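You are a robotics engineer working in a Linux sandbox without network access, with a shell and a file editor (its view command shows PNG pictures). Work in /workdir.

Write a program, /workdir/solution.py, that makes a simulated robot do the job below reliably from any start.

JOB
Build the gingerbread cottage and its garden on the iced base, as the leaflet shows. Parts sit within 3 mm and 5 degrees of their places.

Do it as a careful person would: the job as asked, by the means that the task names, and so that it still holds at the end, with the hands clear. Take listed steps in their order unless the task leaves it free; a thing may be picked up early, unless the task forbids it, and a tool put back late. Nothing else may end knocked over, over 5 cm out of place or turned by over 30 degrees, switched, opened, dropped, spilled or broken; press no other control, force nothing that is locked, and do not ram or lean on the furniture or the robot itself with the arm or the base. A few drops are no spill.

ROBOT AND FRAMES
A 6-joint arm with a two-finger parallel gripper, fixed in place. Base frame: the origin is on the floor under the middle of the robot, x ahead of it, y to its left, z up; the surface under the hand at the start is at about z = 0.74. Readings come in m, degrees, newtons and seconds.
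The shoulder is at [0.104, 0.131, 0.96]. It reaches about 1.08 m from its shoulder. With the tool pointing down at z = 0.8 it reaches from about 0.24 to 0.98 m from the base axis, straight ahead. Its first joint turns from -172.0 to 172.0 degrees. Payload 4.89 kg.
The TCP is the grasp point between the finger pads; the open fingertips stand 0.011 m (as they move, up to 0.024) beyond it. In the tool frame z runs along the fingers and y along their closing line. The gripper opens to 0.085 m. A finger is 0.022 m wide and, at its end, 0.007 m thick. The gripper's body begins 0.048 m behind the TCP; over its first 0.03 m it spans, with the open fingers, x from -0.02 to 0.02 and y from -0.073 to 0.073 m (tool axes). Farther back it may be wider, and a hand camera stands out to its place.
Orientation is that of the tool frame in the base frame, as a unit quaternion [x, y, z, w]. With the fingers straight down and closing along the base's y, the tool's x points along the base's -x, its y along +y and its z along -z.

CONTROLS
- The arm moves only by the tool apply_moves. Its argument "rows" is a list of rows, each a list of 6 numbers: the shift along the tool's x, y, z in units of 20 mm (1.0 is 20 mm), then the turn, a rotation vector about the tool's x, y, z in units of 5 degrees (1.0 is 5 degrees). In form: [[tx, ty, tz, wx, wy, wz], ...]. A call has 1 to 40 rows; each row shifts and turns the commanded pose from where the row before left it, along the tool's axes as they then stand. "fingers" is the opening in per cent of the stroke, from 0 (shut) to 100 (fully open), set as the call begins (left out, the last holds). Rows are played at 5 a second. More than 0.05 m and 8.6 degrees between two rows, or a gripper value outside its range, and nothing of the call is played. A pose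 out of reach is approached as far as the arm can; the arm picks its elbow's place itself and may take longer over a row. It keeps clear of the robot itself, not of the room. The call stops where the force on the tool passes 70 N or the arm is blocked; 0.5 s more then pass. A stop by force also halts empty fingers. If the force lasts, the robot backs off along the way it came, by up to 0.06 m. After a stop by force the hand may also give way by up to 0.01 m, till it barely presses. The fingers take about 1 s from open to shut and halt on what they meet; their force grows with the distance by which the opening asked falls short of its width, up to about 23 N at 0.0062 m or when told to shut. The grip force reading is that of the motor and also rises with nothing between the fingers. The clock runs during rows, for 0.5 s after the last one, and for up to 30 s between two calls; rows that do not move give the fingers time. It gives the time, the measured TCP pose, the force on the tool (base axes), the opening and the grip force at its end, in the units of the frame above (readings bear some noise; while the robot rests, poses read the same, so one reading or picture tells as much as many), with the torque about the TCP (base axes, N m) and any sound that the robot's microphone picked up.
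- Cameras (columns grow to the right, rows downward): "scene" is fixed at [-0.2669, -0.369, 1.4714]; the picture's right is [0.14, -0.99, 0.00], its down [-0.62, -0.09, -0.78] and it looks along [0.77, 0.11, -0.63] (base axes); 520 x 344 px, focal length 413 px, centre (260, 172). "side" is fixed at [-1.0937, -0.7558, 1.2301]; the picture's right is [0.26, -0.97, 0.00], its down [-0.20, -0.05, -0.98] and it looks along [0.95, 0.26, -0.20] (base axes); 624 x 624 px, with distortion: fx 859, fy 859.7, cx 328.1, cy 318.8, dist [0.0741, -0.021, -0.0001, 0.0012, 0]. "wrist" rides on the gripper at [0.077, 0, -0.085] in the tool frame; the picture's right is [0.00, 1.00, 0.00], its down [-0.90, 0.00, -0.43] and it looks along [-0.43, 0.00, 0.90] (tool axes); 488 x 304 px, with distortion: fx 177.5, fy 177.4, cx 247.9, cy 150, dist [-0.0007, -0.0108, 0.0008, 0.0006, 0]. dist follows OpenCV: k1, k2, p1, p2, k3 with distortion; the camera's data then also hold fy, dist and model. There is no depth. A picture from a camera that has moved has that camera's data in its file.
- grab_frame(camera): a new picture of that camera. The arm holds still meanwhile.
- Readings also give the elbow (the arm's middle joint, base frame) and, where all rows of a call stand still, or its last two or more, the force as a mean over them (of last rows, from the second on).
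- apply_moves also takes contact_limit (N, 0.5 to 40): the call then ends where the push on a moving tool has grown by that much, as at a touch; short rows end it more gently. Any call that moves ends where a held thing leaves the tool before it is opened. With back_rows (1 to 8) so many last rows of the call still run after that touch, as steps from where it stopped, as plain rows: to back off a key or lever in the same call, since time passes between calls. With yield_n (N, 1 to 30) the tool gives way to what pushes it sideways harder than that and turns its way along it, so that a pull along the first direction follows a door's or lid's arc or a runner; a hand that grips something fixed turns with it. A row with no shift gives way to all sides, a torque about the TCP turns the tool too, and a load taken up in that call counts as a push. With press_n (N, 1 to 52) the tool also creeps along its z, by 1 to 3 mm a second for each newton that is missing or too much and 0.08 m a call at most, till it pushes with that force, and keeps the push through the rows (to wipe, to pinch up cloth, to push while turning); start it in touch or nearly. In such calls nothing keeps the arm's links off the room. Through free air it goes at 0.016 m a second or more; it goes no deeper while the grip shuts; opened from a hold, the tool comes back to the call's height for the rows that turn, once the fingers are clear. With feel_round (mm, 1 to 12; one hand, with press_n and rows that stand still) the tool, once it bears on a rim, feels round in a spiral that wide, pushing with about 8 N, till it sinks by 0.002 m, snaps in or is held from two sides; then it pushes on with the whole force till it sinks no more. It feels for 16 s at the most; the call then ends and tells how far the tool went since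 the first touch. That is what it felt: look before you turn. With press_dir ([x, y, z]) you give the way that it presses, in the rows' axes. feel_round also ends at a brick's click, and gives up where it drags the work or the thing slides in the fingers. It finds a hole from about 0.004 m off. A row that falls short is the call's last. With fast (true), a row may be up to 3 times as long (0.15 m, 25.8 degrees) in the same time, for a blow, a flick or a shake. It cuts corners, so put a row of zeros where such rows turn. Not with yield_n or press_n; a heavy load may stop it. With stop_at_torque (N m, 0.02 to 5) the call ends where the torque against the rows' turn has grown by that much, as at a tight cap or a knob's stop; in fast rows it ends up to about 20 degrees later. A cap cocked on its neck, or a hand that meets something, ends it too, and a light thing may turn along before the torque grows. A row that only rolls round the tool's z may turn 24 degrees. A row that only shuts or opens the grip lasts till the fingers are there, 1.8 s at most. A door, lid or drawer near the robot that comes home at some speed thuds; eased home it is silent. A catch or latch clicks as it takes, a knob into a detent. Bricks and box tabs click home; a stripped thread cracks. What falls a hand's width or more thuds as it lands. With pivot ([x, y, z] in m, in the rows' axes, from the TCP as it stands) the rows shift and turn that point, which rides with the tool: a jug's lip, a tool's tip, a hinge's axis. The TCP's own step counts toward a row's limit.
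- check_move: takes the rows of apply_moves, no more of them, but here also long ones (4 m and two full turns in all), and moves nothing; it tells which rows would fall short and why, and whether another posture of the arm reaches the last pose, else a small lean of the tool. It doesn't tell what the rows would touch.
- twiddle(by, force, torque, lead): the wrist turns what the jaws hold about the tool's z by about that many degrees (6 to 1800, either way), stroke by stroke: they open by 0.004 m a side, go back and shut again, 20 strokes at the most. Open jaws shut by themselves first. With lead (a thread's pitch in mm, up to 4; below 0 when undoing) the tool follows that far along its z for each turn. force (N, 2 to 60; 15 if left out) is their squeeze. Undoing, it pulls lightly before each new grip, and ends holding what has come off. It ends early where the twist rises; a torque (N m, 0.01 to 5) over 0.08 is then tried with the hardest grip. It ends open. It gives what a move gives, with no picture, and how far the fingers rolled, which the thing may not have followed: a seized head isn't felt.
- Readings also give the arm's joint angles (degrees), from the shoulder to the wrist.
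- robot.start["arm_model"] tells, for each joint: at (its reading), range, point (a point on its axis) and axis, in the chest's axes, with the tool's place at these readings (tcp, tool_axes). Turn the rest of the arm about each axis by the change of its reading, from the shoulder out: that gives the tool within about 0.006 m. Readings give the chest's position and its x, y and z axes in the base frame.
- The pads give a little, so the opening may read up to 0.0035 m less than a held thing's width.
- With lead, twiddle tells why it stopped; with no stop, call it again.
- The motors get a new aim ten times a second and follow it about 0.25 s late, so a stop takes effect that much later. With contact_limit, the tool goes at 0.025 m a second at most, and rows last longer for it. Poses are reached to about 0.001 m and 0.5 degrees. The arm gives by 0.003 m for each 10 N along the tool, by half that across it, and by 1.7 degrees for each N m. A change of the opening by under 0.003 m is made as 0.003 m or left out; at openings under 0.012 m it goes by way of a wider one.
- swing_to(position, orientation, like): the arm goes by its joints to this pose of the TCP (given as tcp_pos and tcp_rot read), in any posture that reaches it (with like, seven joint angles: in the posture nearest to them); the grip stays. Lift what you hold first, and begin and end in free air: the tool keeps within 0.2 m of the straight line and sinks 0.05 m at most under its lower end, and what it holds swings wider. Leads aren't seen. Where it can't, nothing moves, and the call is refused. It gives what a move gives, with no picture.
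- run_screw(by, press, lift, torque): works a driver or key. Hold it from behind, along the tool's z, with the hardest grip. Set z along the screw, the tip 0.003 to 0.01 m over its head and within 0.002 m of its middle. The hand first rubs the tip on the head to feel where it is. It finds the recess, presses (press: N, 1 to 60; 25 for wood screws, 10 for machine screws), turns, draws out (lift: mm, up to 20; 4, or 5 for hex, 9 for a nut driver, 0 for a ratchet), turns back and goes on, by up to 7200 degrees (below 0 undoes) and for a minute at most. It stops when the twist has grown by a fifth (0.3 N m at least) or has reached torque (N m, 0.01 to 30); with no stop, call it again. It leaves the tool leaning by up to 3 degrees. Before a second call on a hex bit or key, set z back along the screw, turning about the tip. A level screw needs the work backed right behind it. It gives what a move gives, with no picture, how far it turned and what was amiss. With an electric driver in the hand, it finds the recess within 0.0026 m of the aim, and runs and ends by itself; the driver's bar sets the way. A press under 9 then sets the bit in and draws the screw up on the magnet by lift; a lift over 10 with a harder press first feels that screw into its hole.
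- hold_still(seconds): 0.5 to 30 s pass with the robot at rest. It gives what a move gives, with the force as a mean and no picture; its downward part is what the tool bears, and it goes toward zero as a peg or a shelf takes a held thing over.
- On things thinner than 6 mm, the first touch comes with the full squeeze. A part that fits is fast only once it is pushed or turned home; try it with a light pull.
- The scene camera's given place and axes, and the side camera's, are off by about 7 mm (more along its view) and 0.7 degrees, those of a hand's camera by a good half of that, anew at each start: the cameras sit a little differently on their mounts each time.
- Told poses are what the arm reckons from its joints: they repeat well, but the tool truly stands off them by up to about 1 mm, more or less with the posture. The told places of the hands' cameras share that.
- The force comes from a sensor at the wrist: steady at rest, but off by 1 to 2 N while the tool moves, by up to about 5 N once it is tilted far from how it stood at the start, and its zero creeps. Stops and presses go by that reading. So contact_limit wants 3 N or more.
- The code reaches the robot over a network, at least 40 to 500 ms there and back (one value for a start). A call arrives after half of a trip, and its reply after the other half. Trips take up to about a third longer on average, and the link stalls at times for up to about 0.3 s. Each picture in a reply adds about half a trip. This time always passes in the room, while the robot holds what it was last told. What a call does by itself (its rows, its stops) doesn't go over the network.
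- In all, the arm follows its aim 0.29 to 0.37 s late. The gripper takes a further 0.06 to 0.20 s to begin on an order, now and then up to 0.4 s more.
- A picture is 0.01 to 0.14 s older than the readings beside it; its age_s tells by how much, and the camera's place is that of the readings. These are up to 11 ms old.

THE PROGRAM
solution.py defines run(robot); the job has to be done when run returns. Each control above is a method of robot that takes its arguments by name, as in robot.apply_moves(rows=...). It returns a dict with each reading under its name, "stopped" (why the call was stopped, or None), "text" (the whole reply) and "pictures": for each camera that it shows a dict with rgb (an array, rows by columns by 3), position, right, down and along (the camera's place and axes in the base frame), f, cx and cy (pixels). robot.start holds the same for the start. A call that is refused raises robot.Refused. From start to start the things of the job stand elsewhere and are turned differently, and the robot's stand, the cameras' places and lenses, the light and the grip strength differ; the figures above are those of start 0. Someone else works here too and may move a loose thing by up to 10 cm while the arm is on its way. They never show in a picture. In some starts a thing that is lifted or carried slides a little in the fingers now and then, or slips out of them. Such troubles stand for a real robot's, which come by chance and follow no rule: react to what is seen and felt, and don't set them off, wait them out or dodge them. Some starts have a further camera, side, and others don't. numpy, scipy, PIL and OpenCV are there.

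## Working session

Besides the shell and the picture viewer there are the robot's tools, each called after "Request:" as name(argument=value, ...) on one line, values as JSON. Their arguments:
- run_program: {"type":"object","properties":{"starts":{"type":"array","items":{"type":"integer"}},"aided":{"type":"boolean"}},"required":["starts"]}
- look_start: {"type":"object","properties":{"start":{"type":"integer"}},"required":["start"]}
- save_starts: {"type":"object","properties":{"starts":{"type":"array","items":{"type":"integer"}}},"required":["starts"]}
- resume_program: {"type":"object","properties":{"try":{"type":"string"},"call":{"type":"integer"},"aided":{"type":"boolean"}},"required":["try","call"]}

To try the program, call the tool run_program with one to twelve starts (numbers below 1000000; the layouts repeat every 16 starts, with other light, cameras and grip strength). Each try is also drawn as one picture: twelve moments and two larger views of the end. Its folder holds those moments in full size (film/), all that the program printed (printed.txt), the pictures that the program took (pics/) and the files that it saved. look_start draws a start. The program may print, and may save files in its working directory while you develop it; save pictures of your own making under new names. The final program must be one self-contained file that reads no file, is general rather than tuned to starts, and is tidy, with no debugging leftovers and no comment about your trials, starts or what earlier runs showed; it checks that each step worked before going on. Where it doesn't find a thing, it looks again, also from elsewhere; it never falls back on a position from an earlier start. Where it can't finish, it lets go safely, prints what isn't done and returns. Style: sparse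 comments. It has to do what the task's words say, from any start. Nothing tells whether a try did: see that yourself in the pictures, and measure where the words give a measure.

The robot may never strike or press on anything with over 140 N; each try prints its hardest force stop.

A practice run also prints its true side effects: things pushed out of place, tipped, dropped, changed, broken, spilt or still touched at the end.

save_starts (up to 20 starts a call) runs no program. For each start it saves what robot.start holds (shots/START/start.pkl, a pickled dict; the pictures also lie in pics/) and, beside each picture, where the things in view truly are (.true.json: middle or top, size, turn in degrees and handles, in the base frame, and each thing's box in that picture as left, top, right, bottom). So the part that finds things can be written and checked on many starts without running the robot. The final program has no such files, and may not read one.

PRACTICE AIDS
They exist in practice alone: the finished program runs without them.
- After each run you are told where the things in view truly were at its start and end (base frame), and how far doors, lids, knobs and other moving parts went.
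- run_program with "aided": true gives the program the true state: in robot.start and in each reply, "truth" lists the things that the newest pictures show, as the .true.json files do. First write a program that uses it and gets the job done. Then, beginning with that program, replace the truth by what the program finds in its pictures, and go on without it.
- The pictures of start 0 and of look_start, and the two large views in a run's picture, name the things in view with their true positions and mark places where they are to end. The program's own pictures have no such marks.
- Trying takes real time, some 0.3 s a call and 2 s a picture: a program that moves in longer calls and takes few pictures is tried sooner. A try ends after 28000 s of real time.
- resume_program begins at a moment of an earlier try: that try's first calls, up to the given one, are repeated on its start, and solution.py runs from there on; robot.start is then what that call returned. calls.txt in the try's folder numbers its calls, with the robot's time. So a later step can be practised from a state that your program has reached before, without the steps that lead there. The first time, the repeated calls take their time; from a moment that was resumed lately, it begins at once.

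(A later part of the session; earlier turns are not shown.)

```bash
cd /workdir && cat src/40_job.py
```

```text
# ---------------------------------------------------------------- the job

CAMERA = frame((77, 0, -85), (0, -25.5, 0))
DOWN = frame(turn=(0, 180, 0))
HALF_TURN = yawed((0, 0, 0), 180)
IN_PLANE = (3, 0.5, 3, 0.5, 3, 0.5)


def hand_down(point, heading):
    """The tool pointing down, with its camera looking toward the heading."""
    return yawed(point, heading) @ DOWN


def viewpoint(target, heading, elevation, distance):
    return yawed(target, heading) @ frame(turn=(0, 90 + elevation, 0)) @ frame((0, 0, -distance)) @ inv(CAMERA)


class Part:
    """home and place are in the board frame; pose is where the part was last seen, or None."""

    def __init__(self, name, shape, home, place, grip=0.0, heading=0.0, entry=0.0):
        self.name, self.shape, self.home, self.place = name, shape, home, place
        self.grip, self.heading, self.entry = grip, heading, entry
        self.pose = None
        self.done = False


def kit():
    def wall(name, rack, side):
        return Part(name, WALL, frame((-300, rack, 0)), yawed((HOUSE[0] + 42 * side, HOUSE[1], SLOT_FLOOR), 90),
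                    grip=66, heading=90, entry=10)

    def gable(name, rack, side):
        return Part(name, GABLE, frame((-300, rack, 0)), frame((HOUSE[0], HOUSE[1] + 40 * side, ICING)),
                    grip=102, heading=180, entry=56)

    def roof(name, row, yaw):
        place = yawed((*HOUSE, ICING + 118), yaw) @ frame(turn=(0, 45, 0)) @ frame((41.2, 0, 0))
        return Part(name, ROOF, yawed((240, row, 0), 90), place, heading=yaw)

    return [wall('left wall', -100, -1), wall('right wall', -30, 1),
            gable('window gable', 110, 1), gable('door gable', 40, -1),
            roof('left roof', -90, 180), roof('right roof', 10, 0),
            Part('candy stick', STICK, frame((355, -40, 20)), frame((*HOUSE, ICING + 124)), heading=90),
            Part('notched tree', NOTCHED_TREE, frame((225, 105, 0)), frame((*TREE, SLOT_FLOOR)),
                 grip=72, heading=180, entry=10),
            Part('pointed tree', POINTED_TREE, frame((325, 105, 0)), yawed((*TREE, SLOT_FLOOR), 90),
                 grip=107.5, heading=90, entry=82),
            Part('lollipop', LOLLIPOP, None, frame((*HOLE, SLOT_FLOOR + 66)), entry=10)]


FIXTURES = [(box(1000, 1000, -60, -BOARD_THICKNESS), frame()), (box(420, 150, -BOARD_THICKNESS, 0), frame()),
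            (box(128, 98, 0, ICING - 2), frame()), (box(13, 13, 0, 20), frame((-210, -100, 0))),
            *[(box(70, 12, 0, 12), frame((-300, y, 0))) for y in (-100, -30, 40, 110)],
            *[(box(44, 12, 0, 12), frame((x, 105, 0))) for x in (225, 325)],
            *[(box(14, 6, 0, 18), frame((355, y, 0))) for y in (-78, -2)],
            (Prism([(235, -10), (370, 270), (500, 270), (500, -10)], 600), yawed((0, 0, 0), 90))]


class Job:
    def __init__(self, robot):
        self.arm = Arm(robot)
        self.first_pictures = robot.start['pictures']
        self.parts = kit()
        self.mount = np.eye(4)
        self.board = None
        self.load = None
        self.held = None

    # -------- seeing

    def look(self):
        return View(self.arm.picture('wrist'), self.mount, self.arm.tool, self.arm.opening)

    def look_at(self, target, heading, elevation=64.5, distance=200):
        """A picture of a point of the board frame, from the nearest viewpoint that is free."""
        for turn, lower, farther in sorted(itertools.product((0, 30, -30, 60, -60), (0, 10, 20), (0, 40, 80)),
                                           key=lambda k: abs(k[0]) / 2 + k[1] + k[2] / 4):
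            plan = self.plan(self.board @ viewpoint(target, heading + turn, elevation - lower, distance + farther), 8)
            if plan:
                self.arm.move(*plan)
                return self.look()
        raise Trouble('no viewpoint is free')

    def things(self, *but):
        """Shapes and poses of the fixtures and the known parts."""
        found = [(shape, self.board @ pose) for shape, pose in FIXTURES]
        found += [(part.shape, part.pose) for part in self.parts
                  if part.pose is not None and part is not self.load and part not in but]
        return found

    def screens(self, *but):
        """All that may hide an edge in a picture."""
        load = [(self.load.shape, self.arm.tool @ self.held)] if self.load and self.load not in but else []
        return self.things(*but)[2:] + load

    def survey(self):
        """Finds the base, and calibrates the hand's camera on it."""
        arm = self.arm
        height = TABLE + BOARD_THICKNESS
        views = [View(picture, tool=arm.tool if name == 'wrist' else None, opening=arm.opening)
                 for name, picture in self.first_pictures.items()]
        guesses = sorted((spot_base(view, height, arm.tool[:2, 3], 750, 6) for view in views), key=lambda g: -g[0])
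        spots = [pose[:2, 3] for score, pose in guesses if score > 0.4]
        spots += [600 * np.array([np.cos(a), np.sin(a)]) for a in np.radians([-30, 0, -60, 30])]
        for spot in spots:
            heading = np.degrees(np.arctan2(spot[1], spot[0]))
            goal = hand_down((*(spot - 40 * unit(spot)), height + 280), heading)
            if arm.route(arm.tool, arm.joints, goal) is None:
                continue
            arm.move(goal)
            view = self.look()
            score, board = spot_base(view, height, spot, 330, 3)
            if score > 0.45:
                board, share = refine([view], BASE_TOP, board, (10, 10, 20, 0, 0, 5), reaches=(4, 3, 2, 1.5))
                if share > 0.6:
                    break
        else:
            raise Trouble('the iced base was not found')
        self.board = board
        views, boards = [], []
        for heading, elevation in ((90, 85), (90, 52), (0, 75), (-30, 58), (180, 60), (170, 82)):
            view = self.look_at((0, 0, ICING), heading, elevation, 185)
            board = search([view], BASE_TOP, around(self.board, x=(10, 1), y=(10, 1), z=(8, 4)))
            board, share = refine([view], BASE_TOP, board, (5, 5, 8, 2, 2, 2), reaches=(4, 3, 2, 1.5))
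            if share > 0.5:
                views.append(view)
                boards.append(board)
        if len(views) < 4:
            raise Trouble('the iced base was not seen well enough')
        self.mount, self.board, miss = calibrate(views, boards, self.board)
        if miss > 0.5:
            raise Trouble('the views of the base do not agree')
        for part in self.parts:
            part.pose = None if part.home is None else self.board @ part.home

    # -------- moving

    def clearance(self, balls, things):
        return min((shape.distance(carry(inv(pose), balls[:, :3])) - balls[:, 3]).min() for shape, pose in things)

    def tool_balls(self, opening=None):
        balls = hand_balls(self.arm.opening if opening is None else opening)
        if self.load:
            rims = np.vstack([self.load.shape.edges(1e4 * np.array(eye))[::2, :3] for eye in ((0, 1, 0), (1, 0.5, -1))])
            balls = np.vstack([balls, np.column_stack([carry(self.held, rims), np.zeros(len(rims))])])
        return balls

    def room(self, stations, balls, things):
        swept = [np.column_stack([carry(pose, balls[:, :3]), balls[:, 3]]) for pose, _ in stations]
        return self.clearance(np.vstack(swept + [self.arm.link_balls(joints) for _, joints in stations]), things)

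    def plan(self, goal, margin=2.0, then=None):
        """The lowest free way to the goal: up, across and down. None if there is none."""
        arm, things, balls = self.arm, self.things(), self.tool_balls()
        if self.clearance(np.column_stack([carry(goal, balls[:, :3]), balls[:, 3]]), things) < margin:
            return None
        low, high = sorted((arm.aim[2, 3], goal[2, 3]))
        for height in (low, *np.arange(high, self.board[2, 3] + 330, 20)):
            corners = [raised(pose, max(height - pose[2, 3], 0)) for pose in (arm.aim, goal)] + [goal]
            pose, joints, legs = arm.tool, arm.joints, []
            for corner in corners:
                found = arm.route(pose, joints, corner)
                if found is None:
                    break
                legs.append(found[2])
                pose, joints = found[2][-1]
            else:
                onward = arm.route(pose, joints, goal if then is None else then)
                if onward is None or self.clearance(arm.link_balls(onward[2][-1][1]), things) < 2:
                    continue
                if self.room(legs[1], balls, things) > 12 and self.room(legs[2], balls, things) >= margin:
                    return [c for c, last in zip(corners, [arm.aim] + corners) if max(gap(c, last)) > 0.01] or [goal]
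        return None

    def travel(self, *goals):
        """Goes to the first of these poses that has a free way, and gives it."""
        for goal in goals:
            plan = self.plan(goal)
            if plan:
                self.arm.move(*plan)
                return goal
        raise Trouble('no way is free')

    # -------- holding

    def grasp(self, part, width):
        if 'tree' in part.name:
            for opening in (6.7, 6.5, 6.4, 6.4):
                self.arm.fingers(14)
                self.arm.fingers(opening)
                if self.arm.squeeze > 2:
                    break
        else:
            self.arm.fingers(width - 3)
        if self.arm.squeeze < 0.8 or abs(self.arm.opening - width) > 2.9:
            raise Trouble('the fingers did not close on it')
        self.load, self.held = part, inv(self.arm.tool) @ part.pose

    def release(self, opening):
        self.load.pose = self.arm.tool @ self.held
        self.load = self.held = None
        self.arm.fingers(opening)

    def take_bearings(self):
        """Measures the base and the held part in one picture. Gives the board's pose as it shows there."""
        part, tool, view = self.load, self.arm.tool, self.look()
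        doubt = (0, 0.5, 0, 0.5, 0, 0.5) if isinstance(part.shape, Prism) else (1, 1, 1, 1, 1, 1)
        if part.shape is STICK:
            doubt = (1, 1, 1, 1, 0, 1)
        if part.shape is LOLLIPOP:
            doubt = (1, 1, 1, 2, 2, 0)
        pose, share = refine([view], part.shape, tool @ self.held, doubt)
        self.held = inv(tool) @ pose
        board, share = refine([view], BASE_TOP, self.board, (1, 1, 0.5, 0, 0, 0.2), self.screens())
        return board

    # -------- the biscuits that stand in slots

    def fetch_biscuit(self, part):
        arm, home = self.arm, self.board @ part.home
        top = part.shape.high[2]
        arm.fingers(24)
        views = [self.look_at(part.home[:3, 3] + (0, 0, top / 2), 150, 64.5, 130 + top / 2)]
        pose = search(views, part.shape, around(home, x=(5, 1), rx=(7, 0.7)), self.screens(part))
        part.pose, share = refine(views, part.shape, pose, (3, 0.7, 0.5, 4, 0.2, 0.5), self.screens(part))
        self.travel(*[frame(carry(part.pose, (0, 0, top)) - carry(home, (0, 0, top))) @ home
                      @ hand_down((0, 0, top + 32), heading) for heading in (180, 0)])
        views.append(self.look())
        part.pose, share = refine(views, part.shape, part.pose, (3, 0.7, 0.5, 4, 0.2, 0.5), self.screens(part))
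        if share < 0.4:
            raise Trouble('it is not in its rack')
        local = inv(home) @ part.pose
        upright = home @ frame((local[0, 3], np.clip(local[1, 3], -0.4, 0.4), 0))
        facing = 180 if arm.tool[:3, 0] @ home[:3, 0] > 0 else 0
        grip = upright @ hand_down((0, 0, part.grip), facing)
        aside = frame(carry(part.pose, (0, 0, part.grip - 8)) - carry(upright, (0, 0, part.grip - 8)))
        arm.move(aside @ raised(grip, top + 28 - part.grip))
        if arm.feel(aside @ grip, 5, 5) > 1.5:
            raise Trouble('the fingers met something')
        arm.move(grip)
        part.pose = upright
        self.grasp(part, 7)
        self.look()
        arm.move(raised(grip, 26), step=6)
        self.look()

    def seat_biscuit(self, part):
        arm = self.arm
        ways = [part.place @ turn for turn in (np.eye(4), HALF_TURN)]
        facing = self.board @ hand_down((0, 0, 0), part.heading)
        place = min(ways, key=lambda way: gap(self.board @ way @ inv(self.held), facing)[1])
        self.travel(raised(self.board @ place @ inv(self.held), part.entry + 8))
        for attempt in range(3):
            seat = self.take_bearings() @ place
            goal = seat @ inv(self.held)
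            if part.entry == 10:
                half = part.shape.outline[0, 0]
                tilt = np.degrees(np.arcsin(6.0 / (2 * half)))

                def corner_at(x, z, tilt):
                    return seat @ frame((x, 0, z), (0, tilt, 0)) @ frame((-half, 0, 0)) @ inv(self.held)

                arm.land(corner_at(half - 2.5, 13, tilt))
                if arm.feel(corner_at(half - 2.5, 5.5, tilt), 4) == 0:
                    arm.move(corner_at(half + 1.5, 5.5, tilt), corner_at(half + 1.5, 5, 0), raised(goal, 4), step=1.5)
            else:
                arm.land(raised(goal, part.entry + 3))
            left = arm.feel(raised(goal, -2.5), 5)
            if left < 4:
                break
            arm.move(raised(goal, part.entry + 8), step=6)
        else:
            raise Trouble('it did not go into its slot')
        self.look()
        self.release(22)
        arm.move(raised(arm.aim, part.shape.high[2] - part.grip + 45), step=10)

    # -------- roofs and ridge

    def fetch_roof(self, part):
        arm = self.arm
        arm.fingers(80)
        view = self.look_at((260, -20, 0), 90, 70, 280)
        taken = [other.pose[:3, 3] for other in self.parts if other.done]
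        found = []
        for point in blobs(view, is_red, self.board[2, 3] + 18, 10):
            if all(np.linalg.norm(point - other) > 40 for other in taken):
                pose = yawed((*point[:2], self.board[2, 3]), 0)
                pose = search([view], ROOF, around(pose, x=(4, 2), y=(4, 2), rz=(90, 2)))
                pose, share = refine([view], ROOF, pose, (4, 4, 4, 2, 2, 4))
                if share > 0.45:
                    found.append(pose)
        if not found:
            raise Trouble('it was not found')
        found.sort(key=lambda pose: np.linalg.norm(pose[:3, 3] - carry(self.board, part.home[:3, 3])))
        for roof, pose in zip([p for p in self.parts if p.shape is ROOF and not p.done], found):
            roof.pose = pose
        arm.fingers(40)
        grip = hand_down((0, 0, 32), 0)
        poses = sorted((part.pose, part.pose @ HALF_TURN),
                       key=lambda pose: gap(pose @ grip, self.board @ hand_down((0, 0, 0), 90))[1])
        hover = self.travel(*[pose @ frame((0, 0, 45)) @ grip for pose in poses])
        part.pose, share = refine([self.look()], ROOF, hover @ inv(frame((0, 0, 45)) @ grip), (3, 3, 1, 1, 1, 3))
        if share < 0.45:
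            raise Trouble('it is no longer there')
        arm.move(part.pose @ frame((0, 0, 22)) @ grip)
        if arm.feel(part.pose @ grip, 5, 5) > 2:
            raise Trouble('the fingers met something')
        self.grasp(part, 18)
        self.look()
        arm.move(raised(arm.aim, 35), step=8)
        self.look()

    def lay_roof(self, part):
        arm = self.arm
        self.travel(self.board @ part.place @ frame((-3, 0, 25)) @ inv(self.held))
        place = self.take_bearings() @ part.place
        arm.move(place @ frame((-1.5, 0, 12)) @ inv(self.held))
        left = arm.feel(place @ frame((-1.5, 0, -4)) @ inv(self.held), 3.5)
        if not 0.5 < left < 7:
            raise Trouble('it did not come to lie on the gables')
        self.release(34)
        arm.move(arm.aim @ frame((0, 0, -40)), step=10)

    def fetch_stick(self, part):
        arm = self.arm
        arm.fingers(32)
        views = [self.look_at(part.home[:3, 3], 45, 64.5, 170)]
        pose = search(views, STICK, around(self.board @ part.home, x=(5, 1), y=(20, 1)), self.screens(part))
        part.pose, share = refine(views, STICK, pose, (3, 3, 1, 1, 0, 2), self.screens(part))
        grip = hand_down((0, 0, fingertip(12) - 4), 90)
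        self.travel(part.pose @ frame((0, 0, 30)) @ grip)
        views.append(self.look())
        part.pose, share = refine(views, STICK, part.pose, (3, 3, 1, 1, 0, 2), self.screens(part))
        if share < 0.4:
            raise Trouble('it is not in its cradle')
        arm.move(part.pose @ frame((0, 0, 14)) @ grip)
        if arm.feel(part.pose @ grip, 5, 5) > 2:
            raise Trouble('the fingers met something')
        self.grasp(part, 12)
        self.look()
        arm.move(raised(arm.aim, 30), step=8)
        self.look()

    def lay_stick(self, part):
        arm = self.arm
        self.travel(self.board @ raised(part.place, 20) @ inv(self.held))
        goal = self.take_bearings() @ part.place @ inv(self.held)
        arm.move(raised(goal, 9))
        if arm.feel(raised(goal, -1), 3) > 4:
            raise Trouble('it did not come to lie on the ridge')
        self.release(20)
        arm.move(raised(arm.aim, 40), step=8)

    # -------- the lollipop

    def measure_lollipop(self, point):
        """The lollipop's pose from two close views of this place, or None."""
        height = self.board[2, 3]
        views, rays = [], []
        for heading in (45, 135):
            view = self.look_at(carry(inv(self.board), point), heading, 66, 170)
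            seen = [p for p in blobs(view, is_orange, height + 12, 15) if np.linalg.norm(p - point) < 60]
            if not seen:
                return None
            point = min(seen, key=lambda p: np.linalg.norm(p - point))
            views.append(view)
        screens = self.screens(self.parts[-1])
        ball = search(views, BALL, around(frame(point), x=(8, 1), y=(8, 1), z=(24, 1.5)), screens)
        ball, share = refine(views, BALL, ball, (3, 3, 3, 0, 0, 0), screens)
        if share < 0.5:
            return None
        poses = np.array([ball @ yawed((0, 0, 0), yaw) @ frame(turn=(0, 90 - dip, 0))
                          for yaw in range(0, 360, 2) for dip in range(-14, 27, 2)])
        pose = whitest(views, poses)
        pose, share = refine(views, LOLLIPOP, pose, (1, 1, 1, 3, 3, 0), screens)
        return pose if share > 0.5 else None

    def find_lollipop(self, part):
        height = self.board[2, 3]
        for target in ((-220, 0), (0, -120), (0, 140), (250, 0)):
            view = self.look_at((*target, 0), 90, 80, 300)
            for point in blobs(view, is_orange, height + 12, 15):
                part.pose = self.measure_lollipop(point)
                if part.pose is not None:
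                    return
        raise Trouble('it was not found')

    def fetch_lollipop(self, part):
        arm = self.arm
        arm.fingers(44)
        self.find_lollipop(part)
        things, balls = self.things(part), hand_balls(44)
        level = from_axes(part.pose[:3, 3], UP, part.pose[:3, 2])
        for slant, roll in sorted(itertools.product((42, 34, 50, 26, 58, 66), (0, 12, -12, 24, -24)),
                                  key=lambda k: abs(k[0] - 42) + abs(k[1])):
            grip = level @ frame(turn=(0, 0, roll)) @ frame(turn=(0, slant, 0)) @ frame(turn=(180, 0, 0)) @ frame((2, 0, 8 - fingertip(30)))
            hover = grip @ frame((0, 0, -45))
            if self.clearance(np.column_stack([carry(grip, balls[:, :3]), balls[:, 3]]), things) > 1.5 and self.plan(hover, then=grip):
                break
        else:
            raise Trouble('no way is free')
        self.travel(hover)
        pose, share = refine([self.look()], LOLLIPOP, part.pose, (1, 1, 1, 1, 1, 0), self.screens(part))
        if share < 0.4:
            raise Trouble('it is no longer there')
        grip = frame(pose[:3, 3] - part.pose[:3, 3]) @ grip
        part.pose = pose
        arm.move(grip @ frame((0, 0, -22)))
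        if arm.feel(grip, 4, 5) > 2:
            raise Trouble('the fingers met something')
        self.grasp(part, 28.5)
        self.look()
        arm.move(raised(arm.aim, 40), step=8)
        self.look()

    def plant_lollipop(self, part):
        arm = self.arm
        ways = [part.place @ yawed((0, 0, 0), yaw) for yaw in range(0, 360, 15)]
        ways.sort(key=lambda way: (way @ inv(self.held))[:3, 2] @ (1, 0, 0))
        things, balls = self.things(), hand_balls(44)
        ways = [way for way in ways if self.room([(self.board @ way @ inv(self.held), arm.joints)], balls, things) > 4]
        hover = self.travel(*[raised(self.board @ way @ inv(self.held), 20) for way in ways])
        place = inv(self.board) @ raised(hover, -20) @ self.held
        for attempt in range(4):
            if attempt == 0:
                board = self.take_bearings()
            goal = board @ place @ inv(self.held)
            arm.land(raised(goal, 13))
            self.look()
            left = arm.feel(raised(goal, -8), 3.5)
            view = self.look()
            if left < 12:
                break
            pose, share = refine([view], LOLLIPOP, arm.tool @ self.held, (1, 1, 1, 2, 2, 0))
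            tip = view.at_height(view.project(carry(pose, TIP)), board[2, 3] + ICING)
            print('tip', carry(inv(board), tip), carry(inv(board) @ pose, TIP))
            self.held = inv(arm.tool) @ frame(tip - carry(pose, TIP)) @ pose
            arm.move(raised(goal, 16), step=6)
        else:
            raise Trouble('it did not go into its hole')
        self.release(44)
        arm.move(arm.aim @ frame((0, 0, -45)), step=10)

    def run(self):
        self.survey()
        for part in self.parts:
            if part.shape is ROOF:
                self.fetch_roof(part)
                self.lay_roof(part)
            elif part.shape is STICK:
                self.fetch_stick(part)
                self.lay_stick(part)
            elif part.shape is LOLLIPOP:
                self.fetch_lollipop(part)
                self.plant_lollipop(part)
            else:
                self.fetch_biscuit(part)
                self.seat_biscuit(part)
            part.done = True
            view = self.look_at(carry(inv(self.board), part.pose[:3, 3]) + (0, 0, 30 * isinstance(part.shape, Prism)), 135, 55, 200)
            refine([view], part.shape, part.pose, (2, 2, 2, 3, 3, 3), self.screens(part))


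def run(robot):
    Job(robot).run()
```

View /workdir/start0/pics/000_scene.png

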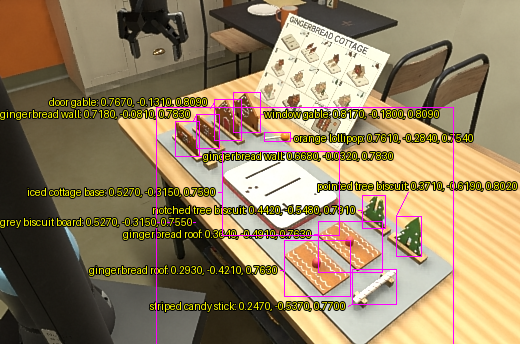

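```bash
cd /workdir && ls runs runs/* | head -80; ls tmp; cat tmp/fits.py tmp/zoom.py tmp/strip.py tmp/calls.py; nproc
```

```text
runs:
002_start7
003_start7
004_start7
005_start7
006_start7
007_start7
008_start7
009_start7
010_start7
011_start7
012_start7
013_start7
014_start7
015_start7
016_start0
016_start1
016_start2
016_start7
017_start1
017_start2
017_start3
018_start0
018_start2
018_start4
018_start5
018_start6
018_start8
019_start0

runs/002_start7:
calls.txt
film
film.png
log.pkl
pics
printed.txt
solution.py

runs/003_start7:
calls.txt
film
film.png
log.pkl
pics
printed.txt
solution.py

runs/004_start7:
calls.txt
film
film.png
log.pkl
pics
printed.txt
solution.py

runs/005_start7:
calls.txt
film
film.png
log.pkl
pics
printed.txt
solution.py

runs/006_start7:
calls.txt
film
film.png
log.pkl
pics
printed.txt
solution.py

runs/007_start7:
calls.txt
film
film.png
log.pkl
a.png
all_scene.png
all_wrist.png
b.png
cal0.py
cal1.py
cal7.pkl
calls.py
ev.py
exp1.py
exp2.py
exp3.py
exp4.py
exp5.py
fits.py
fore.py
geo.py
imp.py
inhand.pkl
inhand2.pkl
inhand_data.py
lay.py
leaf.py
lg.py
lol.py
mont.py
o1.txt
o2.txt
rect.py
strip.py
t1.py
track1.py
track2.py
zoom.py
import sys; sys.path.insert(0,'/workdir')
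from core import *
import pickle, glob
run=glob.glob("/workdir/runs/"+sys.argv[1].zfill(3).replace(":","_start")+("*" if ":" not in sys.argv[1] else ""))[0]
L=pickle.load(open(run+'/log.pkl','rb'))
ims=[];S=float(__import__('os').environ.get('S',2))
for a in sys.argv[2:]:
    if a[0]=='v': items=[(int(a[1:]),None,a)]
    else:
        f=L['fits'][int(a)]; items=[(n,p,'#%s v%d %s %.2f'%(a,n,f[1],f[4])) for n,p in zip(f[0],f[5])]
    for n,p,t in items:
        v=View(*L['views'][n]); im=v.rgb[:,:,::-1].astype('u1')
        im=cv2.resize(im,None,fx=S,fy=S,interpolation=cv2.INTER_CUBIC)
        cs=cv2.findContours(cv2.resize(v.free,None,fx=S,fy=S),cv2.RETR_LIST,cv2.CHAIN_APPROX_NONE)[0]; cv2.drawContours(im,cs,-1,(160,80,0),1)
        if p is not None:
            for q in (p+0.5)*S-0.5: cv2.circle(im,tuple(np.round(q*16).astype(int)),10,(0,255,0),-1,cv2.LINE_AA,4)
        W=int(320*S);H=int(260*S)
        c=(p.mean(0)*S if p is not None and len(p) else np.array([244,130])*S)
        x0=int(np.clip(c[0]-W/2,0,im.shape[1]-W));y0=int(np.clip(c[1]-H/2,0,im.shape[0]-H))
        im=im[y0:y0+H,x0:x0+W].copy(); cv2.putText(im,t,(5,18),0,0.55,(0,255,255),1,cv2.LINE_AA); ims.append(im)
cols=min(3,len(ims))
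while len(ims)%cols: ims.append(ims[0]*0)
cv2.imwrite('/workdir/tmp/a.png',np.vstack([np.hstack(ims[i:i+cols]) for i in range(0,len(ims),cols)]))
import sys; sys.path.insert(0,'/workdir')
from core import *
import pickle, glob
# zoom.py RUN x0 y0 w h scale views...
run=glob.glob("/workdir/runs/"+sys.argv[1].zfill(3).replace(":","_start")+("*" if ":" not in sys.argv[1] else ""))[0]
L=pickle.load(open(run+'/log.pkl','rb'))
x0,y0,w,h,S=map(int,sys.argv[2:7])
ims=[]
for n in map(int,sys.argv[7:]):
    im=L['views'][n][0]['rgb'][y0:y0+h,x0:x0+w,::-1]
    im=cv2.resize(im,None,fx=S,fy=S,interpolation=cv2.INTER_CUBIC)
    cv2.putText(im,str(n),(5,18),0,0.55,(0,255,255),1,cv2.LINE_AA); ims.append(im)
cols=max(1,min(len(ims),1900//(w*S)))
while len(ims)%cols: ims.append(ims[0]*0)
cv2.imwrite('/workdir/tmp/b.png',np.vstack([np.hstack(ims[i:i+cols]) for i in range(0,len(ims),cols)]))
import sys; sys.path.insert(0,'/workdir')
from core import *
import pickle, glob
ims=[]
for a in sys.argv[1:]:
    if ':' in a:
        L=pickle.load(open('/workdir/runs/'+a.zfill(3).replace(':','_start')+'/log.pkl','rb')); continue
    n=int(a)
    im=L['views'][n][0]['rgb'][40:280,232:264,::-1]
    im=(255*(im/255.)**0.7).astype('u1')
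    im=cv2.resize(im,None,fx=4,fy=4,interpolation=cv2.INTER_CUBIC)
    cv2.putText(im,str(n),(5,18),0,0.55,(0,255,255),1,cv2.LINE_AA); ims.append(im)
cv2.imwrite('/workdir/tmp/b.png',np.hstack(ims))
import sys,pickle,glob,numpy as np
sys.path.insert(0,'/workdir')
from core import *
run=glob.glob(f'/workdir/runs/{sys.argv[1]}*')[0]
L=pickle.load(open(run+'/log.pkl','rb'))
b=L['fits'][-1][6]
t0,t1=float(sys.argv[2]),float(sys.argv[3])
for c in L['calls']:
    if t0<=c['clock']<=t1:
        T=inv(b)@frame(np.array(c['tcp_pos'])*1000,Rotation.from_quat(c['tcp_rot']).as_rotvec(degrees=True))
        print('%.1f'%c['clock'],np.round(T[:3,3],1),'F',c['wrist_force'],'T',c['torque'],'w %.1f'%(c['gripper_width']*1000),'g',c['gripper_force'],(c['stopped'] or '')[:110])
2
```

```bash
cd /workdir && cat tmp/track2.py tmp/inhand_data.py; cat tmp/exp5.py
```

```text
import sys; sys.path.insert(0,'/workdir')
from core import *
import core, pickle, time
def rim_score(view, prism, poses, W):
    middle = poses[len(poses)//2]
    eye = carry(inv(middle), view.eye)
    corners = np.insert(prism.outline, 1, 0, axis=1)
    corners = corners[~prism.hides(corners, eye)]
    rungs = corners[:, None] + np.outer([-1.5, 0, 1.5], [0, 1, 0])
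    pixels = view.project(rungs.reshape(-1, 3) @ poses[:, :3, :3].transpose(0, 2, 1) + poses[:, None, :3, 3])
    above, below = (view.sample(view.rgb, pixels + (0, k)).reshape(len(poses), -1, 3, 3).mean(2) + 12 for k in (-W['d'], W['d']))
    change = np.log(above / below)
    strength = np.sqrt((change ** 2).mean(2))
    score = W['in'] * (strength / (strength + W['h2'])).sum(1)
    rows = pixels[len(poses)//2, ::3, 1]
    pale = np.log(above.min(2) / above.max(2)) - np.log(below.min(2) / below.max(2))
    for end, sign in ((rows.argmin(), 1), (rows.argmax(), -1)):
        v = np.maximum(sign * (W['b'] * change[:, end, 2] + pale[:, end]), 0)
        score += W['sil'] * v / (v + W['h'])
    return score
def track(view, prism, held, W, pivot):
    g = view.tool @ frame((0, 0, 12))
    poses = around(g, z=(24, 0.25), ry=(pivot, 0.25))
    moves = inv(g) @ poses
    ok = (moves[:, 2, 3] > -14)
    poses = poses @ inv(g) @ view.tool @ held
    sc = rim_score(view, prism, poses, W) - W['pz'] * abs(moves[:, 2, 3]) - W['pr'] * abs(np.degrees(moves[:, 0, 2])) - 9 * ~ok
    return sc.max(), poses[sc.argmax()]
if __name__=='__main__':
    W=dict(sil=3,h=0.5,h2=0.2,pz=0.01,pr=0.05,d=0.8,b=0.5); W['in']=1
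    for a in sys.argv[2:]: k,v=a.split('='); W[k]=float(v)
    pivot=float(sys.argv[1])
    rng=np.random.default_rng(0); E={}
    data=[(r,k,tag,name,v,held,np.zeros(3)) for r,k,tag,name,v,held in pickle.load(open('/workdir/tmp/inhand.pkl','rb')) if tag=='hover']
    data+=[(r,k,'base',n,v,h,c) for r,k,j,n,v,h,c in pickle.load(open('/workdir/tmp/inhand2.pkl','rb')) if j in(3,4)]
    data+=[(r,k,'rack',n,v,h,c) for r,k,j,n,v,h,c in pickle.load(open('/workdir/tmp/inhand2.pkl','rb')) if j in(2,5)]
    for r,k,tag,name,v,held,c in data:
        if name in('ROOF','STICK','LOLLIPOP'): continue
        view=View(*v); prism=getattr(core,name)
        if c[2]>1.8: held=frame((0,0,c[2]))@held
        g=frame((0,0,12))
        h0=g@frame((0,0,rng.uniform(-11,3)),(0,rng.uniform(-1,1)*pivot*0.6,0))@inv(g)@held
        pose,_=refine([view],prism,view.tool@h0,(0,0.5,0,0.5,0,0.5)); h0=inv(view.tool)@pose
        sc,p=track(view,prism,h0,W,pivot)
        d=inv(view.tool@held)@p
        E.setdefault((name,tag),[]).append((d[0,3],d[2,3],turn_of(d)[1],sc,r,k))
    for k,v in sorted(E.items()):
        a=np.array([e[:4] for e in v]); bad=[e for e in v if abs(e[0])>1.5 or abs(e[1])>1.6]
        print(k,len(v),'med',np.round(np.median(a,0),2),'mad',np.round(np.median(abs(a-np.median(a,0)),0),2),'minscore %.1f'%a[:,3].min(),' '.join('[%.1f %.1f %.1f s%.1f %s v%d]'%(*e[:4],e[4][-6:],e[5]) for e in bad[:5]),len(bad))
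import sys; sys.path.insert(0,'/workdir')
from core import *
import pickle
data=[]
for r in ['009_start7','016_start7','016_start0','016_start1','016_start2']:
    L=pickle.load(open(f'/workdir/runs/{r}/log.pkl','rb'))
    last=-9
    for vs,name,before,after,share,pts,b in L['fits']:
        if len(vs)==1 and name in('WALL','GABLE','NOTCHED_TREE','POINTED_TREE','STICK','ROOF','LOLLIPOP'):
            n=vs[0]; pic,mount,tool,op=L['views'][n]
            held=inv(tool)@before
            if op>{'ROOF':20,'LOLLIPOP':30,'STICK':14}.get(name,9) or n-last<3: 
                if op<9: last=n
                continue
            last=n
            if r=='009_start7' and name=='NOTCHED_TREE': continue
            for k,tag in ((n-2,'grasp'),(n-1,'lift'),(n,'hover')):
                data.append((r,k,tag,name,L['views'][k],held))
pickle.dump(data,open('/workdir/tmp/inhand.pkl','wb'))
print(len(data))
import glob
real=[]
for r in sorted(glob.glob('/workdir/runs/018_*')):
    L=pickle.load(open(r+'/log.pkl','rb'))
    first=None
    for k,(v,h,t) in enumerate(zip(L['views'],L['held'],L['truth'])):
        if h is None: first=None; continue
        ts=t['things'] if isinstance(t,dict) else t
        ts=[q for q in ts if h[0].split()[-1] in q['name']]
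        q=min(ts,key=lambda q:np.linalg.norm(np.array(q['centre'])*1000-v[2][:3,3]))
        c=carry(inv(v[2]),np.array(q['centre'])*1000)
        if first is None: first=c; j=0
        j+=1
        real.append((r[-10:],k,j,h[2],v,h[1],c-first))
pickle.dump(real,open('/workdir/tmp/inhand2.pkl','wb')); print(len(real))

def _run(robot):
    job = Job(robot); arm = job.arm
    def tell(tag):
        r = robot.grab_frame(camera='wrist')
        ts = [t for t in r['truth'] if 'wall' in t['name']] if isinstance(r['truth'], list) else [t for t in r['truth']['things'] if 'wall' in t['name']]
        t = min(ts, key=lambda t: np.linalg.norm(np.array(t['centre']) * 1000 - arm.tool[:3, 3]))
        print(tag, 't=%.1f' % arm.reply['clock'], t['centre'], t['tilt'], 'tcp', np.round(arm.tool[:3, 3], 1), 'w %.1f g %.1f' % (arm.opening, arm.squeeze), arm.force, arm.stopped)
    print(arm.reply['clock'])
    arm.play([raised(arm.aim, -22)])
    arm.fingers(4)
    tell('grip')
    g = arm.aim
    for k in range(6):
        arm.play([raised(g, h) for h in (5, 10, 15, 20, 26, 26)]); tell('up')
        arm.note(robot.hold_still(seconds=3)); tell('wait')
        if arm.opening < 5.5: break
        arm.feel(g, 3); tell('down')
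        arm.fingers(14); arm.move(g); arm.fingers(4)
```

```bash
cd /workdir && cat runs/019_start0/printed.txt | cut -c1-220; cat tmp/exp4.py; grep -h "!!" runs/018_*/printed.txt | cut -c1-260 | sort | uniq -c | sort -rn | head -20
```

```text
77.3
grip t=80.5 [0.718, -0.082, 0.783] 0 tcp [719.2 -81.6 793.8] w 6.8 g 20.0 [ 0.63 -0.36  0.72] None
up t=83.2 [0.718, -0.082, 0.783] 0 tcp [719.4 -81.6 820.3] w 6.8 g 10.3 [ 0.7 -0.7  0. ] None
wait t=86.9 [0.718, -0.082, 0.783] 0 tcp [719.4 -81.6 820.3] w 6.8 g 10.4 [ 0.38 -0.89  0.26] None
  feel left 26.30 [ -0.03  -0.21 -26.3 ] stop [ 0.5 -0.8  0.2] w 6.8
down t=88.0 [0.718, -0.082, 0.783] 0 tcp [719.4 -81.7 820.3] w 6.8 g 10.0 [ 0.5 -0.8  0.2] stopped in row 2: the force on the tool changed by as much as was asked; the commanded pose now lies on the row's line, as far al
up t=94.0 [0.717, -0.083, 0.809] 0 tcp [719.5 -81.5 820. ] w 6.8 g 19.4 [0.  0.4 0.6] None
wait t=97.6 [0.717, -0.083, 0.809] 0 tcp [719.4 -81.5 819.9] w 6.8 g 18.7 [0.13 0.27 0.55] None
  feel left 0.00 [ 0.14  0.14 -0.1 ]  [ 0.3 -0.5 -0.2] w 6.8
down t=100.3 [0.717, -0.083, 0.783] 0 tcp [719.1 -81.6 794.1] w 6.8 g 19.3 [ 0.3 -0.5 -0.2] None
up t=106.6 [0.717, -0.083, 0.809] 0 tcp [719.2 -81.8 819.8] w 6.8 g 18.8 [ 0.2 -0.3  0.1] None
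wait t=110.2 [0.717, -0.083, 0.809] 0 tcp [719.2 -81.8 819.7] w 6.8 g 18.7 [ 0.29 -0.13  0.01] None
  feel left 0.00 [ 0.07 -0.21  0.2 ]  [ 0.5 -0.1  0.7] w 6.8
down t=112.9 [0.717, -0.083, 0.783] 0 tcp [719.4 -81.8 793.8] w 6.8 g 19.0 [ 0.5 -0.1  0.7] None
up t=119.0 [0.717, -0.083, 0.809] 0 tcp [719.1 -81.7 819.6] w 6.8 g 20.0 [0.4 0.  0. ] None
wait t=122.6 [0.717, -0.083, 0.809] 0 tcp [719.  -81.7 819.4] w 6.8 g 20.0 [ 0.35 -0.09 -0.19] None
  feel left 0.00 [ 0.43 -0.28  0.1 ]  [ 0.5 -0.5  0.5] w 6.8
down t=125.3 [0.717, -0.083, 0.783] 0 tcp [719.2 -82.1 793.9] w 6.8 g 20.0 [ 0.5 -0.5  0.5] None
up t=131.4 [0.717, -0.082, 0.809] 0 tcp [719.1 -81.3 819.9] w 6.8 g 19.8 [-0.1 -0.2  0.3] None
wait t=135.1 [0.717, -0.082, 0.809] 0 tcp [719.1 -81.3 819.8] w 6.8 g 19.2 [-0.15 -0.14  0.36] None
  feel left 0.00 [-0.    0.14  0.2 ]  [0.8 0.  1.4] w 6.8
down t=137.7 [0.717, -0.082, 0.783] 0 tcp [719.2 -81.5 793.8] w 6.8 g 20.1 [0.8 0.  1.4] None
up t=144.0 [0.717, -0.082, 0.809] 0 tcp [718.9 -81.3 820. ] w 6.8 g 19.5 [ 0.5 -0.4 -0.1] None
wait t=147.7 [0.717, -0.082, 0.809] 0 tcp [718.9 -81.2 819.8] w 6.8 g 19.1 [ 0.56 -0.38 -0.13] None
  feel left 0.00 [-0.    0.57 -0.1 ]  [ 0.3 -0.7  0.7] w 6.8
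down t=150.3 [0.717, -0.082, 0.783] 0 tcp [718.9 -81.2 794.1] w 6.8 g 19.2 [ 0.3 -0.7  0.7] None
END t=154 cpu 1 views 0

def _run(robot):
    job = Job(robot); arm = job.arm
    job.survey()
    keys = {'wall': 'wall', 'gable': 'gable', 'roof': 'roof', 'stick': 'stick', 'tree': 'tree', 'lollipop': 'lollipop'}
    look0 = job.look
    cur = [None]
    def tell(tag):
        part = cur[0]
        key = part.name.split()[-1]
        ts = _truth[0]
        ts = ts['things'] if isinstance(ts, dict) else ts
        ts = [t for t in ts if key in t['name']]
        if not ts: print('   T', tag, 'not seen'); return
        t = min(ts, key=lambda t: np.linalg.norm(np.array(t['centre']) * 1000 - arm.tool[:3, 3]))
        c = np.array(t['centre']) * 1000
        print('   T %s v%d t=%.0f' % (tag, len(_LOG['views']) - 1, arm.reply['clock']), 'intool', np.round(carry(inv(arm.tool), c), 1), 'board', np.round(carry(inv(job.board), c)), 'yaw', t['yaw'], 'tilt', t['tilt'], 'g', arm.squeeze)
    def look():
        v = look0()
        if job.load: tell('')
        return v
    job.look = look
    for part in job.parts:
        cur[0] = part
        try:
            {ROOF: job.fetch_roof, STICK: job.fetch_stick, LOLLIPOP: job.fetch_lollipop}.get(part.shape, job.fetch_biscuit)(part)
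            up = arm.aim; home = part.pose @ inv(job.held)
            spot = job.board @ frame((-30, 5, 0)) @ inv(job.board)
            over = up.copy(); over[:3, 3] = carry(job.board, (-30, 5, 0)); over[2, 3] = home[2, 3] + 90
            job.travel(over); look()
            arm.move(raised(over, -25), step=5); look()
            job.travel(raised(home, 45)); look()
            arm.land(raised(home, 28))
            arm.feel(home, 3.5)
            job.release(arm.opening + 16)
            arm.move(raised(arm.aim, 70))
        except Trouble as e:
            print('   TROUBLE', e, 'tool', np.round(carry(inv(job.board), arm.tool[:3, 3])))
            job.load = None
            arm.move(raised(arm.aim, 50)); look0(); tell('after')
        if part.shape is ROOF: part.done = True
      1   !! t=195.4 ['stopped in row 6: the held thing left the tool; the commanded pose is now the measured one']
      1   !! t=168.4 ['stopped in row 10: the held thing left the tool; the commanded pose is now the measured one']
```

```bash
cd /workdir && grep -v "fit#" runs/016_start2/printed.txt | cut -c1-200 | head -120
```

```text
  landed off 0.71 mm 0.16 deg
  landed off 0.48 mm 0.25 deg
  landed off 0.84 mm 0.22 deg
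  landed off 0.65 mm 0.22 deg
  landed off 0.38 mm 0.28 deg
  landed off 0.57 mm 0.29 deg
  mount [3.57, -0.94, -0.42] [-0.05, -0.01, 0.15] board [563.33, -279.1, 749.75] [-0.0, -0.0, -134.94]
== fetch_biscuit ['left wall'] t=29 cpu 5
  landed off 0.54 mm 0.00 deg
  landed off 0.83 mm 0.20 deg
  landed off 1.09 mm 0.18 deg
  feel left 0.00 [-0.27 -0.02  0.46]  [-0.3  0.  -0.3] w 23.0
  landed off 0.72 mm 0.08 deg
  landed off 0.83 mm 0.08 deg
== seat_biscuit ['left wall'] t=47 cpu 5
  landed off 1.02 mm 0.23 deg
  landed off 0.56 mm 0.27 deg
  landed off 0.78 mm 0.21 deg
  landed off 0.74 mm 0.21 deg
  feel left 0.00 [ 0.26 -0.34  0.69]  [ 0.   0.6 -0.3] w 6.7
  landed off 0.27 mm 0.53 deg
  feel left 2.42 [ 0.05 -0.03 -2.42] stop [0.  0.3 1. ] w 6.7
  landed off 0.24 mm 0.38 deg
  landed off 0.30 mm 0.33 deg
== fetch_biscuit ['right wall'] t=73 cpu 6
  landed off 0.51 mm 0.00 deg
  feel left 0.00 [0.36 0.01 0.75]  [-0.2  0.7 -0.1] w 22.1
  landed off 0.51 mm 0.17 deg
  landed off 0.75 mm 0.17 deg
== seat_biscuit ['right wall'] t=90 cpu 6
  landed off 0.64 mm 0.27 deg
  landed off 0.92 mm 0.28 deg
  landed off 0.61 mm 0.28 deg
  landed off 0.64 mm 0.32 deg
  landed off 0.36 mm 0.32 deg
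  feel left 0.00 [0.02 0.42 0.27]  [ 0.3 -0.1 -0.5] w 6.7
  landed off 0.57 mm 0.32 deg
  feel left 2.37 [-0.5  -0.07 -2.37] stop [-0.7 -0.5  0.2] w 6.7
  landed off 0.60 mm 0.34 deg
== fetch_biscuit ['window gable'] t=116 cpu 7
  landed off 0.87 mm 0.28 deg
  landed off 0.64 mm 0.18 deg
  landed off 1.08 mm 0.18 deg
  feel left 0.00 [ 0.22 -0.04 -0.71]  [-0.3  0.4  0. ] w 22.1
  landed off 0.71 mm 0.18 deg
== seat_biscuit ['window gable'] t=134 cpu 7
  landed off 0.85 mm 0.00 deg
  landed off 0.60 mm 0.39 deg
  landed off 0.56 mm 0.39 deg
  landed off 0.62 mm 0.37 deg
  landed off 0.23 mm 0.37 deg
  feel left 3.20 [ 0.04 -0.11 -3.2 ] stop [-0.8  0.1  0.7] w 6.4
  landed off 0.63 mm 0.13 deg
  landed off 0.85 mm 0.38 deg
== fetch_biscuit ['door gable'] t=159 cpu 8
  landed off 1.25 mm 0.25 deg
  landed off 0.65 mm 0.43 deg
  landed off 0.62 mm 0.32 deg
  feel left 0.00 [-0.27 -0.1   0.56]  [-0.1  0.6 -0.3] w 22.1
  landed off 0.54 mm 0.32 deg
  landed off 0.69 mm 0.32 deg
== seat_biscuit ['door gable'] t=178 cpu 8
  landed off 0.69 mm 0.11 deg
  landed off 0.91 mm 0.21 deg
  landed off 0.58 mm 0.33 deg
  landed off 0.36 mm 0.33 deg
  feel left 2.25 [ 0.04  0.35 -2.25] stop [-0.3  1.   0.9] w 6.4
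  landed off 0.93 mm 0.27 deg
== fetch_roof ['left roof'] t=201 cpu 9
  landed off 0.54 mm 0.25 deg
  landed off 0.59 mm 0.37 deg
  feel left 0.00 [-0.38 -0.29  0.08]  [-0.1  0.2 -0.2] w 38.7
  landed off 0.42 mm 0.28 deg
== lay_roof ['left roof'] t=217 cpu 9
  landed off 1.08 mm 0.34 deg
  landed off 0.95 mm 0.30 deg
  feel left 12.67 [ -0.27  -0.89 -12.65] stop [-2.  -1.3 -2.2] w 17.9
  TROUBLE in lay_roof it did not come to lie on the gables
Traceback (most recent call last):
  File "solution.py", line 1183, in run
    _run(robot)
    ~~~~^^^^^^^
  File "solution.py", line 1120, in run
    Job(robot).run()
    ~~~~~~~~~~~~~~^^
  File "solution.py", line 1104, in run
    self.lay_roof(part)
    ~~~~~~~~~~~~~^^^^^^
  File "solution.py", line 1159, in g
    r = f(self, *a, **k)
  File "solution.py", line 975, in lay_roof
    raise Trouble('it did not come to lie on the gables')
<run_path>.Trouble: it did not come to lie on the gables

END t=227 cpu 9 views 43
```

```bash
cd /workdir && cat tmp/lol.py tmp/fore.py tmp/lay.py | head -90; ls shots/0 shots/0/pics; python3 -c "
import json
t=json.load(open('shots/0/pics/000_scene.true.json'))
print(type(t)); print(json.dumps(t)[:2500])"
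```

```text
import json,cv2,numpy as np,glob,os
ims=[]
for s in range(16):
  for cam in ('scene','wrist'):
    t=json.load(open(f'shots/{s}/pics/000_{cam}.true.json'))
    t=t['things'] if isinstance(t,dict) else t
    im=cv2.imread(f'shots/{s}/pics/000_{cam}.png')
    o=[x for x in t if 'lollipop' in x['name'] and 'box' in x]
    if not o: ims.append(np.zeros((200,200,3),'u1'));continue
    b=o[0]['box'];c=((b[0]+b[2])/2,(b[1]+b[3])/2)
    p=cv2.getRectSubPix(im,(50,50),c);p=cv2.resize(p,None,fx=4,fy=4,interpolation=cv2.INTER_CUBIC)
    cv2.putText(p,str(s),(3,15),0,0.5,(255,0,0),1);ims.append(p)
cv2.imwrite('tmp/a.png',np.vstack([np.hstack(ims[i:i+8]) for i in range(0,32,8)]))
import sys; sys.path.insert(0,'/workdir')
from core import *
import pickle
L=pickle.load(open('runs/009_start7/log.pkl','rb'))
st=pickle.load(open('shots/7/start.pkl','rb'))
class R: start=st
arm=Arm(R)
board=L['fits'][-1][6]
for i,c in enumerate(L['calls']):
    if 'leant' in c['text']:
        for k in (i-2,i-1,i,i+1):
            j=np.array(L['calls'][k]['joint angles'],float)
            p,pts,ax=arm.chain(j)
            print(k,L['calls'][k]['clock'],j, 'tcp',np.round(carry(inv(board),p[:3,3])))
            print(np.round(carry(inv(board),pts)).tolist())
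print(np.round(arm.points), np.round(arm.axes,2), arm.limits, arm.zero)
import json, numpy as np, glob, sys
for s in map(int,sys.argv[1:]):
    T={}
    for cam in ('scene','side','wrist'):
        try: th=json.load(open(f'shots/{s}/pics/000_{cam}.true.json'))['things']
        except: continue
        for t in th: T[(t['name'],tuple(t['centre']))]=t
    b=[t for t in T.values() if 'iced' in t['name']][0]
    a=np.radians(b['yaw']); R=np.array([[np.cos(a),np.sin(a)],[-np.sin(a),np.cos(a)]])
    print('start',s,'base',b['centre'],b['yaw'],b['size'], len(T))
    for t in T.values():
        if t is b: continue
        p=R@(np.array(t['centre'][:2])-b['centre'][:2])
        if 'roof' in t['name'] or 'lolli' in t['name'] or t['tilt']:
          print('   %-22s %6.3f %6.3f z %.3f yaw %6.1f tilt %3d'%(t['name'],p[0],p[1],t['centre'][2]-0.74,(t['yaw']-b['yaw']+180)%360-180,t['tilt']), {k:v for k,v in t.items() if k not in ('name','centre','size','yaw','tilt','foot_top_z','box')} or '')
shots/0:
pics
start.pkl

shots/0/pics:
000_scene.json
000_scene.png
000_scene.true.json
000_side.json
000_side.png
000_side.true.json
000_wrist.json
000_wrist.png
000_wrist.true.json
<class 'dict'>
{"time_s": 0.0, "things": [{"name": "gingerbread wall", "centre": [0.668, -0.032, 0.783], "size": [0.116, 0.007, 0.066], "yaw": -135.0, "tilt": 0, "foot_top_z": [0.75, 0.816], "box": [175, 121, 199, 156]}, {"name": "gingerbread wall", "centre": [0.718, -0.081, 0.783], "size": [0.116, 0.007, 0.066], "yaw": -135.0, "tilt": 0, "foot_top_z": [0.75, 0.816], "box": [196, 114, 219, 148]}, {"name": "door gable", "centre": [0.767, -0.131, 0.809], "size": [0.141, 0.007, 0.118], "yaw": -135.0, "tilt": 0, "foot_top_z": [0.75, 0.868], "box": [214, 99, 241, 140]}, {"name": "window gable", "centre": [0.817, -0.18, 0.809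], "size": [0.141, 0.007, 0.118], "yaw": -135.0, "tilt": 0, "foot_top_z": [0.75, 0.868], "box": [233, 92, 260, 132]}, {"name": "gingerbread roof", "centre": [0.293, -0.421, 0.763], "size": [0.076, 0.124, 0.026], "yaw": -45.0, "tilt": 0, "foot_top_z": [0.75, 0.776], "box": [284, 240, 350, 296]}, {"name": "gingerbread roof", "centre": [0.364, -0.491, 0.763], "size": [0.076, 0.124, 0.026], "yaw": -45.0, "tilt": 0, "foot_top_z": [0.75, 0.776], "box": [318, 221, 382, 272]}, {"name": "striped candy stick", "centre": [0.247, -0.537, 0.77], "size": [0.012, 0.12, 0.012], "yaw": -135.0, "tilt": 0, "foot_top_z": [0.764, 0.776], "box": [352, 269, 396, 304]}, {"name": "notched tree biscuit", "centre": [0.442, -0.548, 0.791], "size": [0.064, 0.007, 0.082], "yaw": -135.0, "tilt": 0, "foot_top_z": [0.75, 0.832], "box": [362, 195, 385, 228]}, {"name": "pointed tree biscuit", "centre": [0.371, -0.619, 0.802], "size": [0.064, 0.007, 0.104], "yaw": -135.0, "tilt": 0, "foot_top_z": [0.75, 0.854], "box": [396, 216, 421, 256]}, {"name": "orange lollipop", "centre": [0.761, -0.284, 0.754], "size": [0.03, 0.03, 0.081], "yaw": 11.0, "tilt": 89, "foot_top_z": [0.734, 0.773], "box": [264, 132, 290, 141]}, {"name": "iced cottage base", "centre": [0.527, -0.315, 0.759], "size": [0.256, 0.196, 0.018], "yaw": -135.0, "tilt": 0, "foot_top_z": [0.75, 0.768], "box": [222, 151, 339, 235]}, {"name": "grey biscuit board", "centre": [0.527, -0.315, 0.755], "size": [0.84, 0.3, 0.03], "yaw": -135.0, "tilt": 0, "foot_top_z": [0.74, 0.77], "box": [156, 107, 453, 344]}]}
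```

```bash
cd /workdir && python3 tmp/lay.py $(seq 0 15) | grep -v roof | cut -c1-110; grep -h "LOLLIPOP" runs/018_*/printed.txt | grep -v "views \[[0-9]*\] " | cut -c1-200
```

```text
start 0 base [0.527, -0.315, 0.759] -135.0 [0.256, 0.196, 0.018] 12
   orange lollipop        -0.187  0.144 z 0.014 yaw  146.0 tilt  89 
start 1 base [0.456, -0.456, 0.759] -135.0 [0.256, 0.196, 0.018] 12
   orange lollipop        -0.068  0.136 z 0.020 yaw   95.0 tilt  80 
start 2 base [0.562, -0.279, 0.759] -135.0 [0.256, 0.196, 0.018] 12
   orange lollipop        -0.058 -0.139 z 0.014 yaw   -7.0 tilt  89 
start 3 base [0.562, -0.279, 0.759] -135.0 [0.256, 0.196, 0.018] 12
   orange lollipop        -0.161  0.034 z 0.021 yaw  -57.0 tilt  83 
start 4 base [0.597, -0.315, 0.759] -135.0 [0.256, 0.196, 0.018] 12
   door gable             -0.301  0.045 z 0.069 yaw    0.0 tilt   5 
   orange lollipop        -0.330 -0.005 z 0.020 yaw   89.0 tilt  79 
start 5 base [0.562, -0.421, 0.759] -135.0 [0.256, 0.196, 0.018] 12
   orange lollipop        -0.134 -0.157 z 0.016 yaw -150.0 tilt  70 
start 6 base [0.527, -0.385, 0.759] -135.0 [0.256, 0.196, 0.018] 11
   orange lollipop        -0.090  0.136 z 0.018 yaw   33.0 tilt  74 
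start 7 base [0.491, -0.279, 0.759] -135.0 [0.256, 0.196, 0.018] 13
   orange lollipop        -0.197  0.154 z 0.016 yaw   23.0 tilt  70 
start 8 base [0.491, -0.421, 0.759] -135.0 [0.256, 0.196, 0.018] 12
   orange lollipop        -0.183  0.095 z 0.020 yaw -163.0 tilt  79 
start 9 base [0.562, -0.35, 0.759] -135.0 [0.256, 0.196, 0.018] 12
   orange lollipop        -0.199  0.046 z 0.020 yaw  -15.0 tilt  80 
start 10 base [0.598, -0.385, 0.759] -135.0 [0.256, 0.196, 0.018] 12
   orange lollipop        -0.361 -0.151 z 0.014 yaw  -37.0 tilt  89 
start 11 base [0.562, -0.35, 0.759] -135.0 [0.256, 0.196, 0.018] 12
   orange lollipop        -0.163 -0.011 z 0.020 yaw -121.0 tilt  79 
start 12 base [0.456, -0.385, 0.759] -135.0 [0.256, 0.196, 0.018] 12
   orange lollipop        -0.371  0.153 z 0.016 yaw  -66.0 tilt  70 
start 13 base [0.456, -0.315, 0.759] -135.0 [0.256, 0.196, 0.018] 12
   orange lollipop        -0.026 -0.155 z 0.016 yaw  137.0 tilt  70 
start 14 base [0.562, -0.421, 0.759] -135.0 [0.256, 0.196, 0.018] 12
   orange lollipop        -0.081  0.156 z 0.014 yaw -113.0 tilt  89 
start 15 base [0.598, -0.456, 0.759] -135.0 [0.256, 0.196, 0.018] 12
   orange lollipop        -0.395 -0.016 z 0.020 yaw -163.0 tilt  80 
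  fit#27 LOLLIPOP views [74, 75] share 0.68 moved [-0.11, -0.21, -0.61] [-1.06, -1.5, 0.0] at [-174.99, 167.06, 3.38] [-49.33, 82.6, 47.31]
  fit#28 LOLLIPOP views [76, 77] share 0.87 moved [-0.18, 0.01, 0.05] [-0.62, 2.16, -0.0] at [-61.47, -163.51, 4.37] [75.69, 67.61, -72.88]
  fit#27 LOLLIPOP views [70, 71] share 0.73 moved [-0.26, 0.08, 0.04] [1.09, 0.18, -0.0] at [-355.07, -2.8, 13.88] [98.08, -0.47, -150.52]
  fit#27 LOLLIPOP views [74, 75] share 0.65 moved [0.14, 0.01, 0.01] [0.06, -3.57, -0.0] at [-145.65, -136.18, 13.36] [-75.51, 44.31, 99.44]
  fit#28 LOLLIPOP views [69, 70] share 0.76 moved [-0.37, 0.06, 0.17] [-0.31, -2.03, 0.0] at [-73.4, 118.41, 14.13] [34.77, 70.24, -44.64]
  fit#29 LOLLIPOP views [84, 85] share 0.73 moved [0.0, 0.02, -0.01] [0.0, -0.0, 0.0] at [285.13, -115.31, -12.03] [-7.22, 97.8, 6.27]
```

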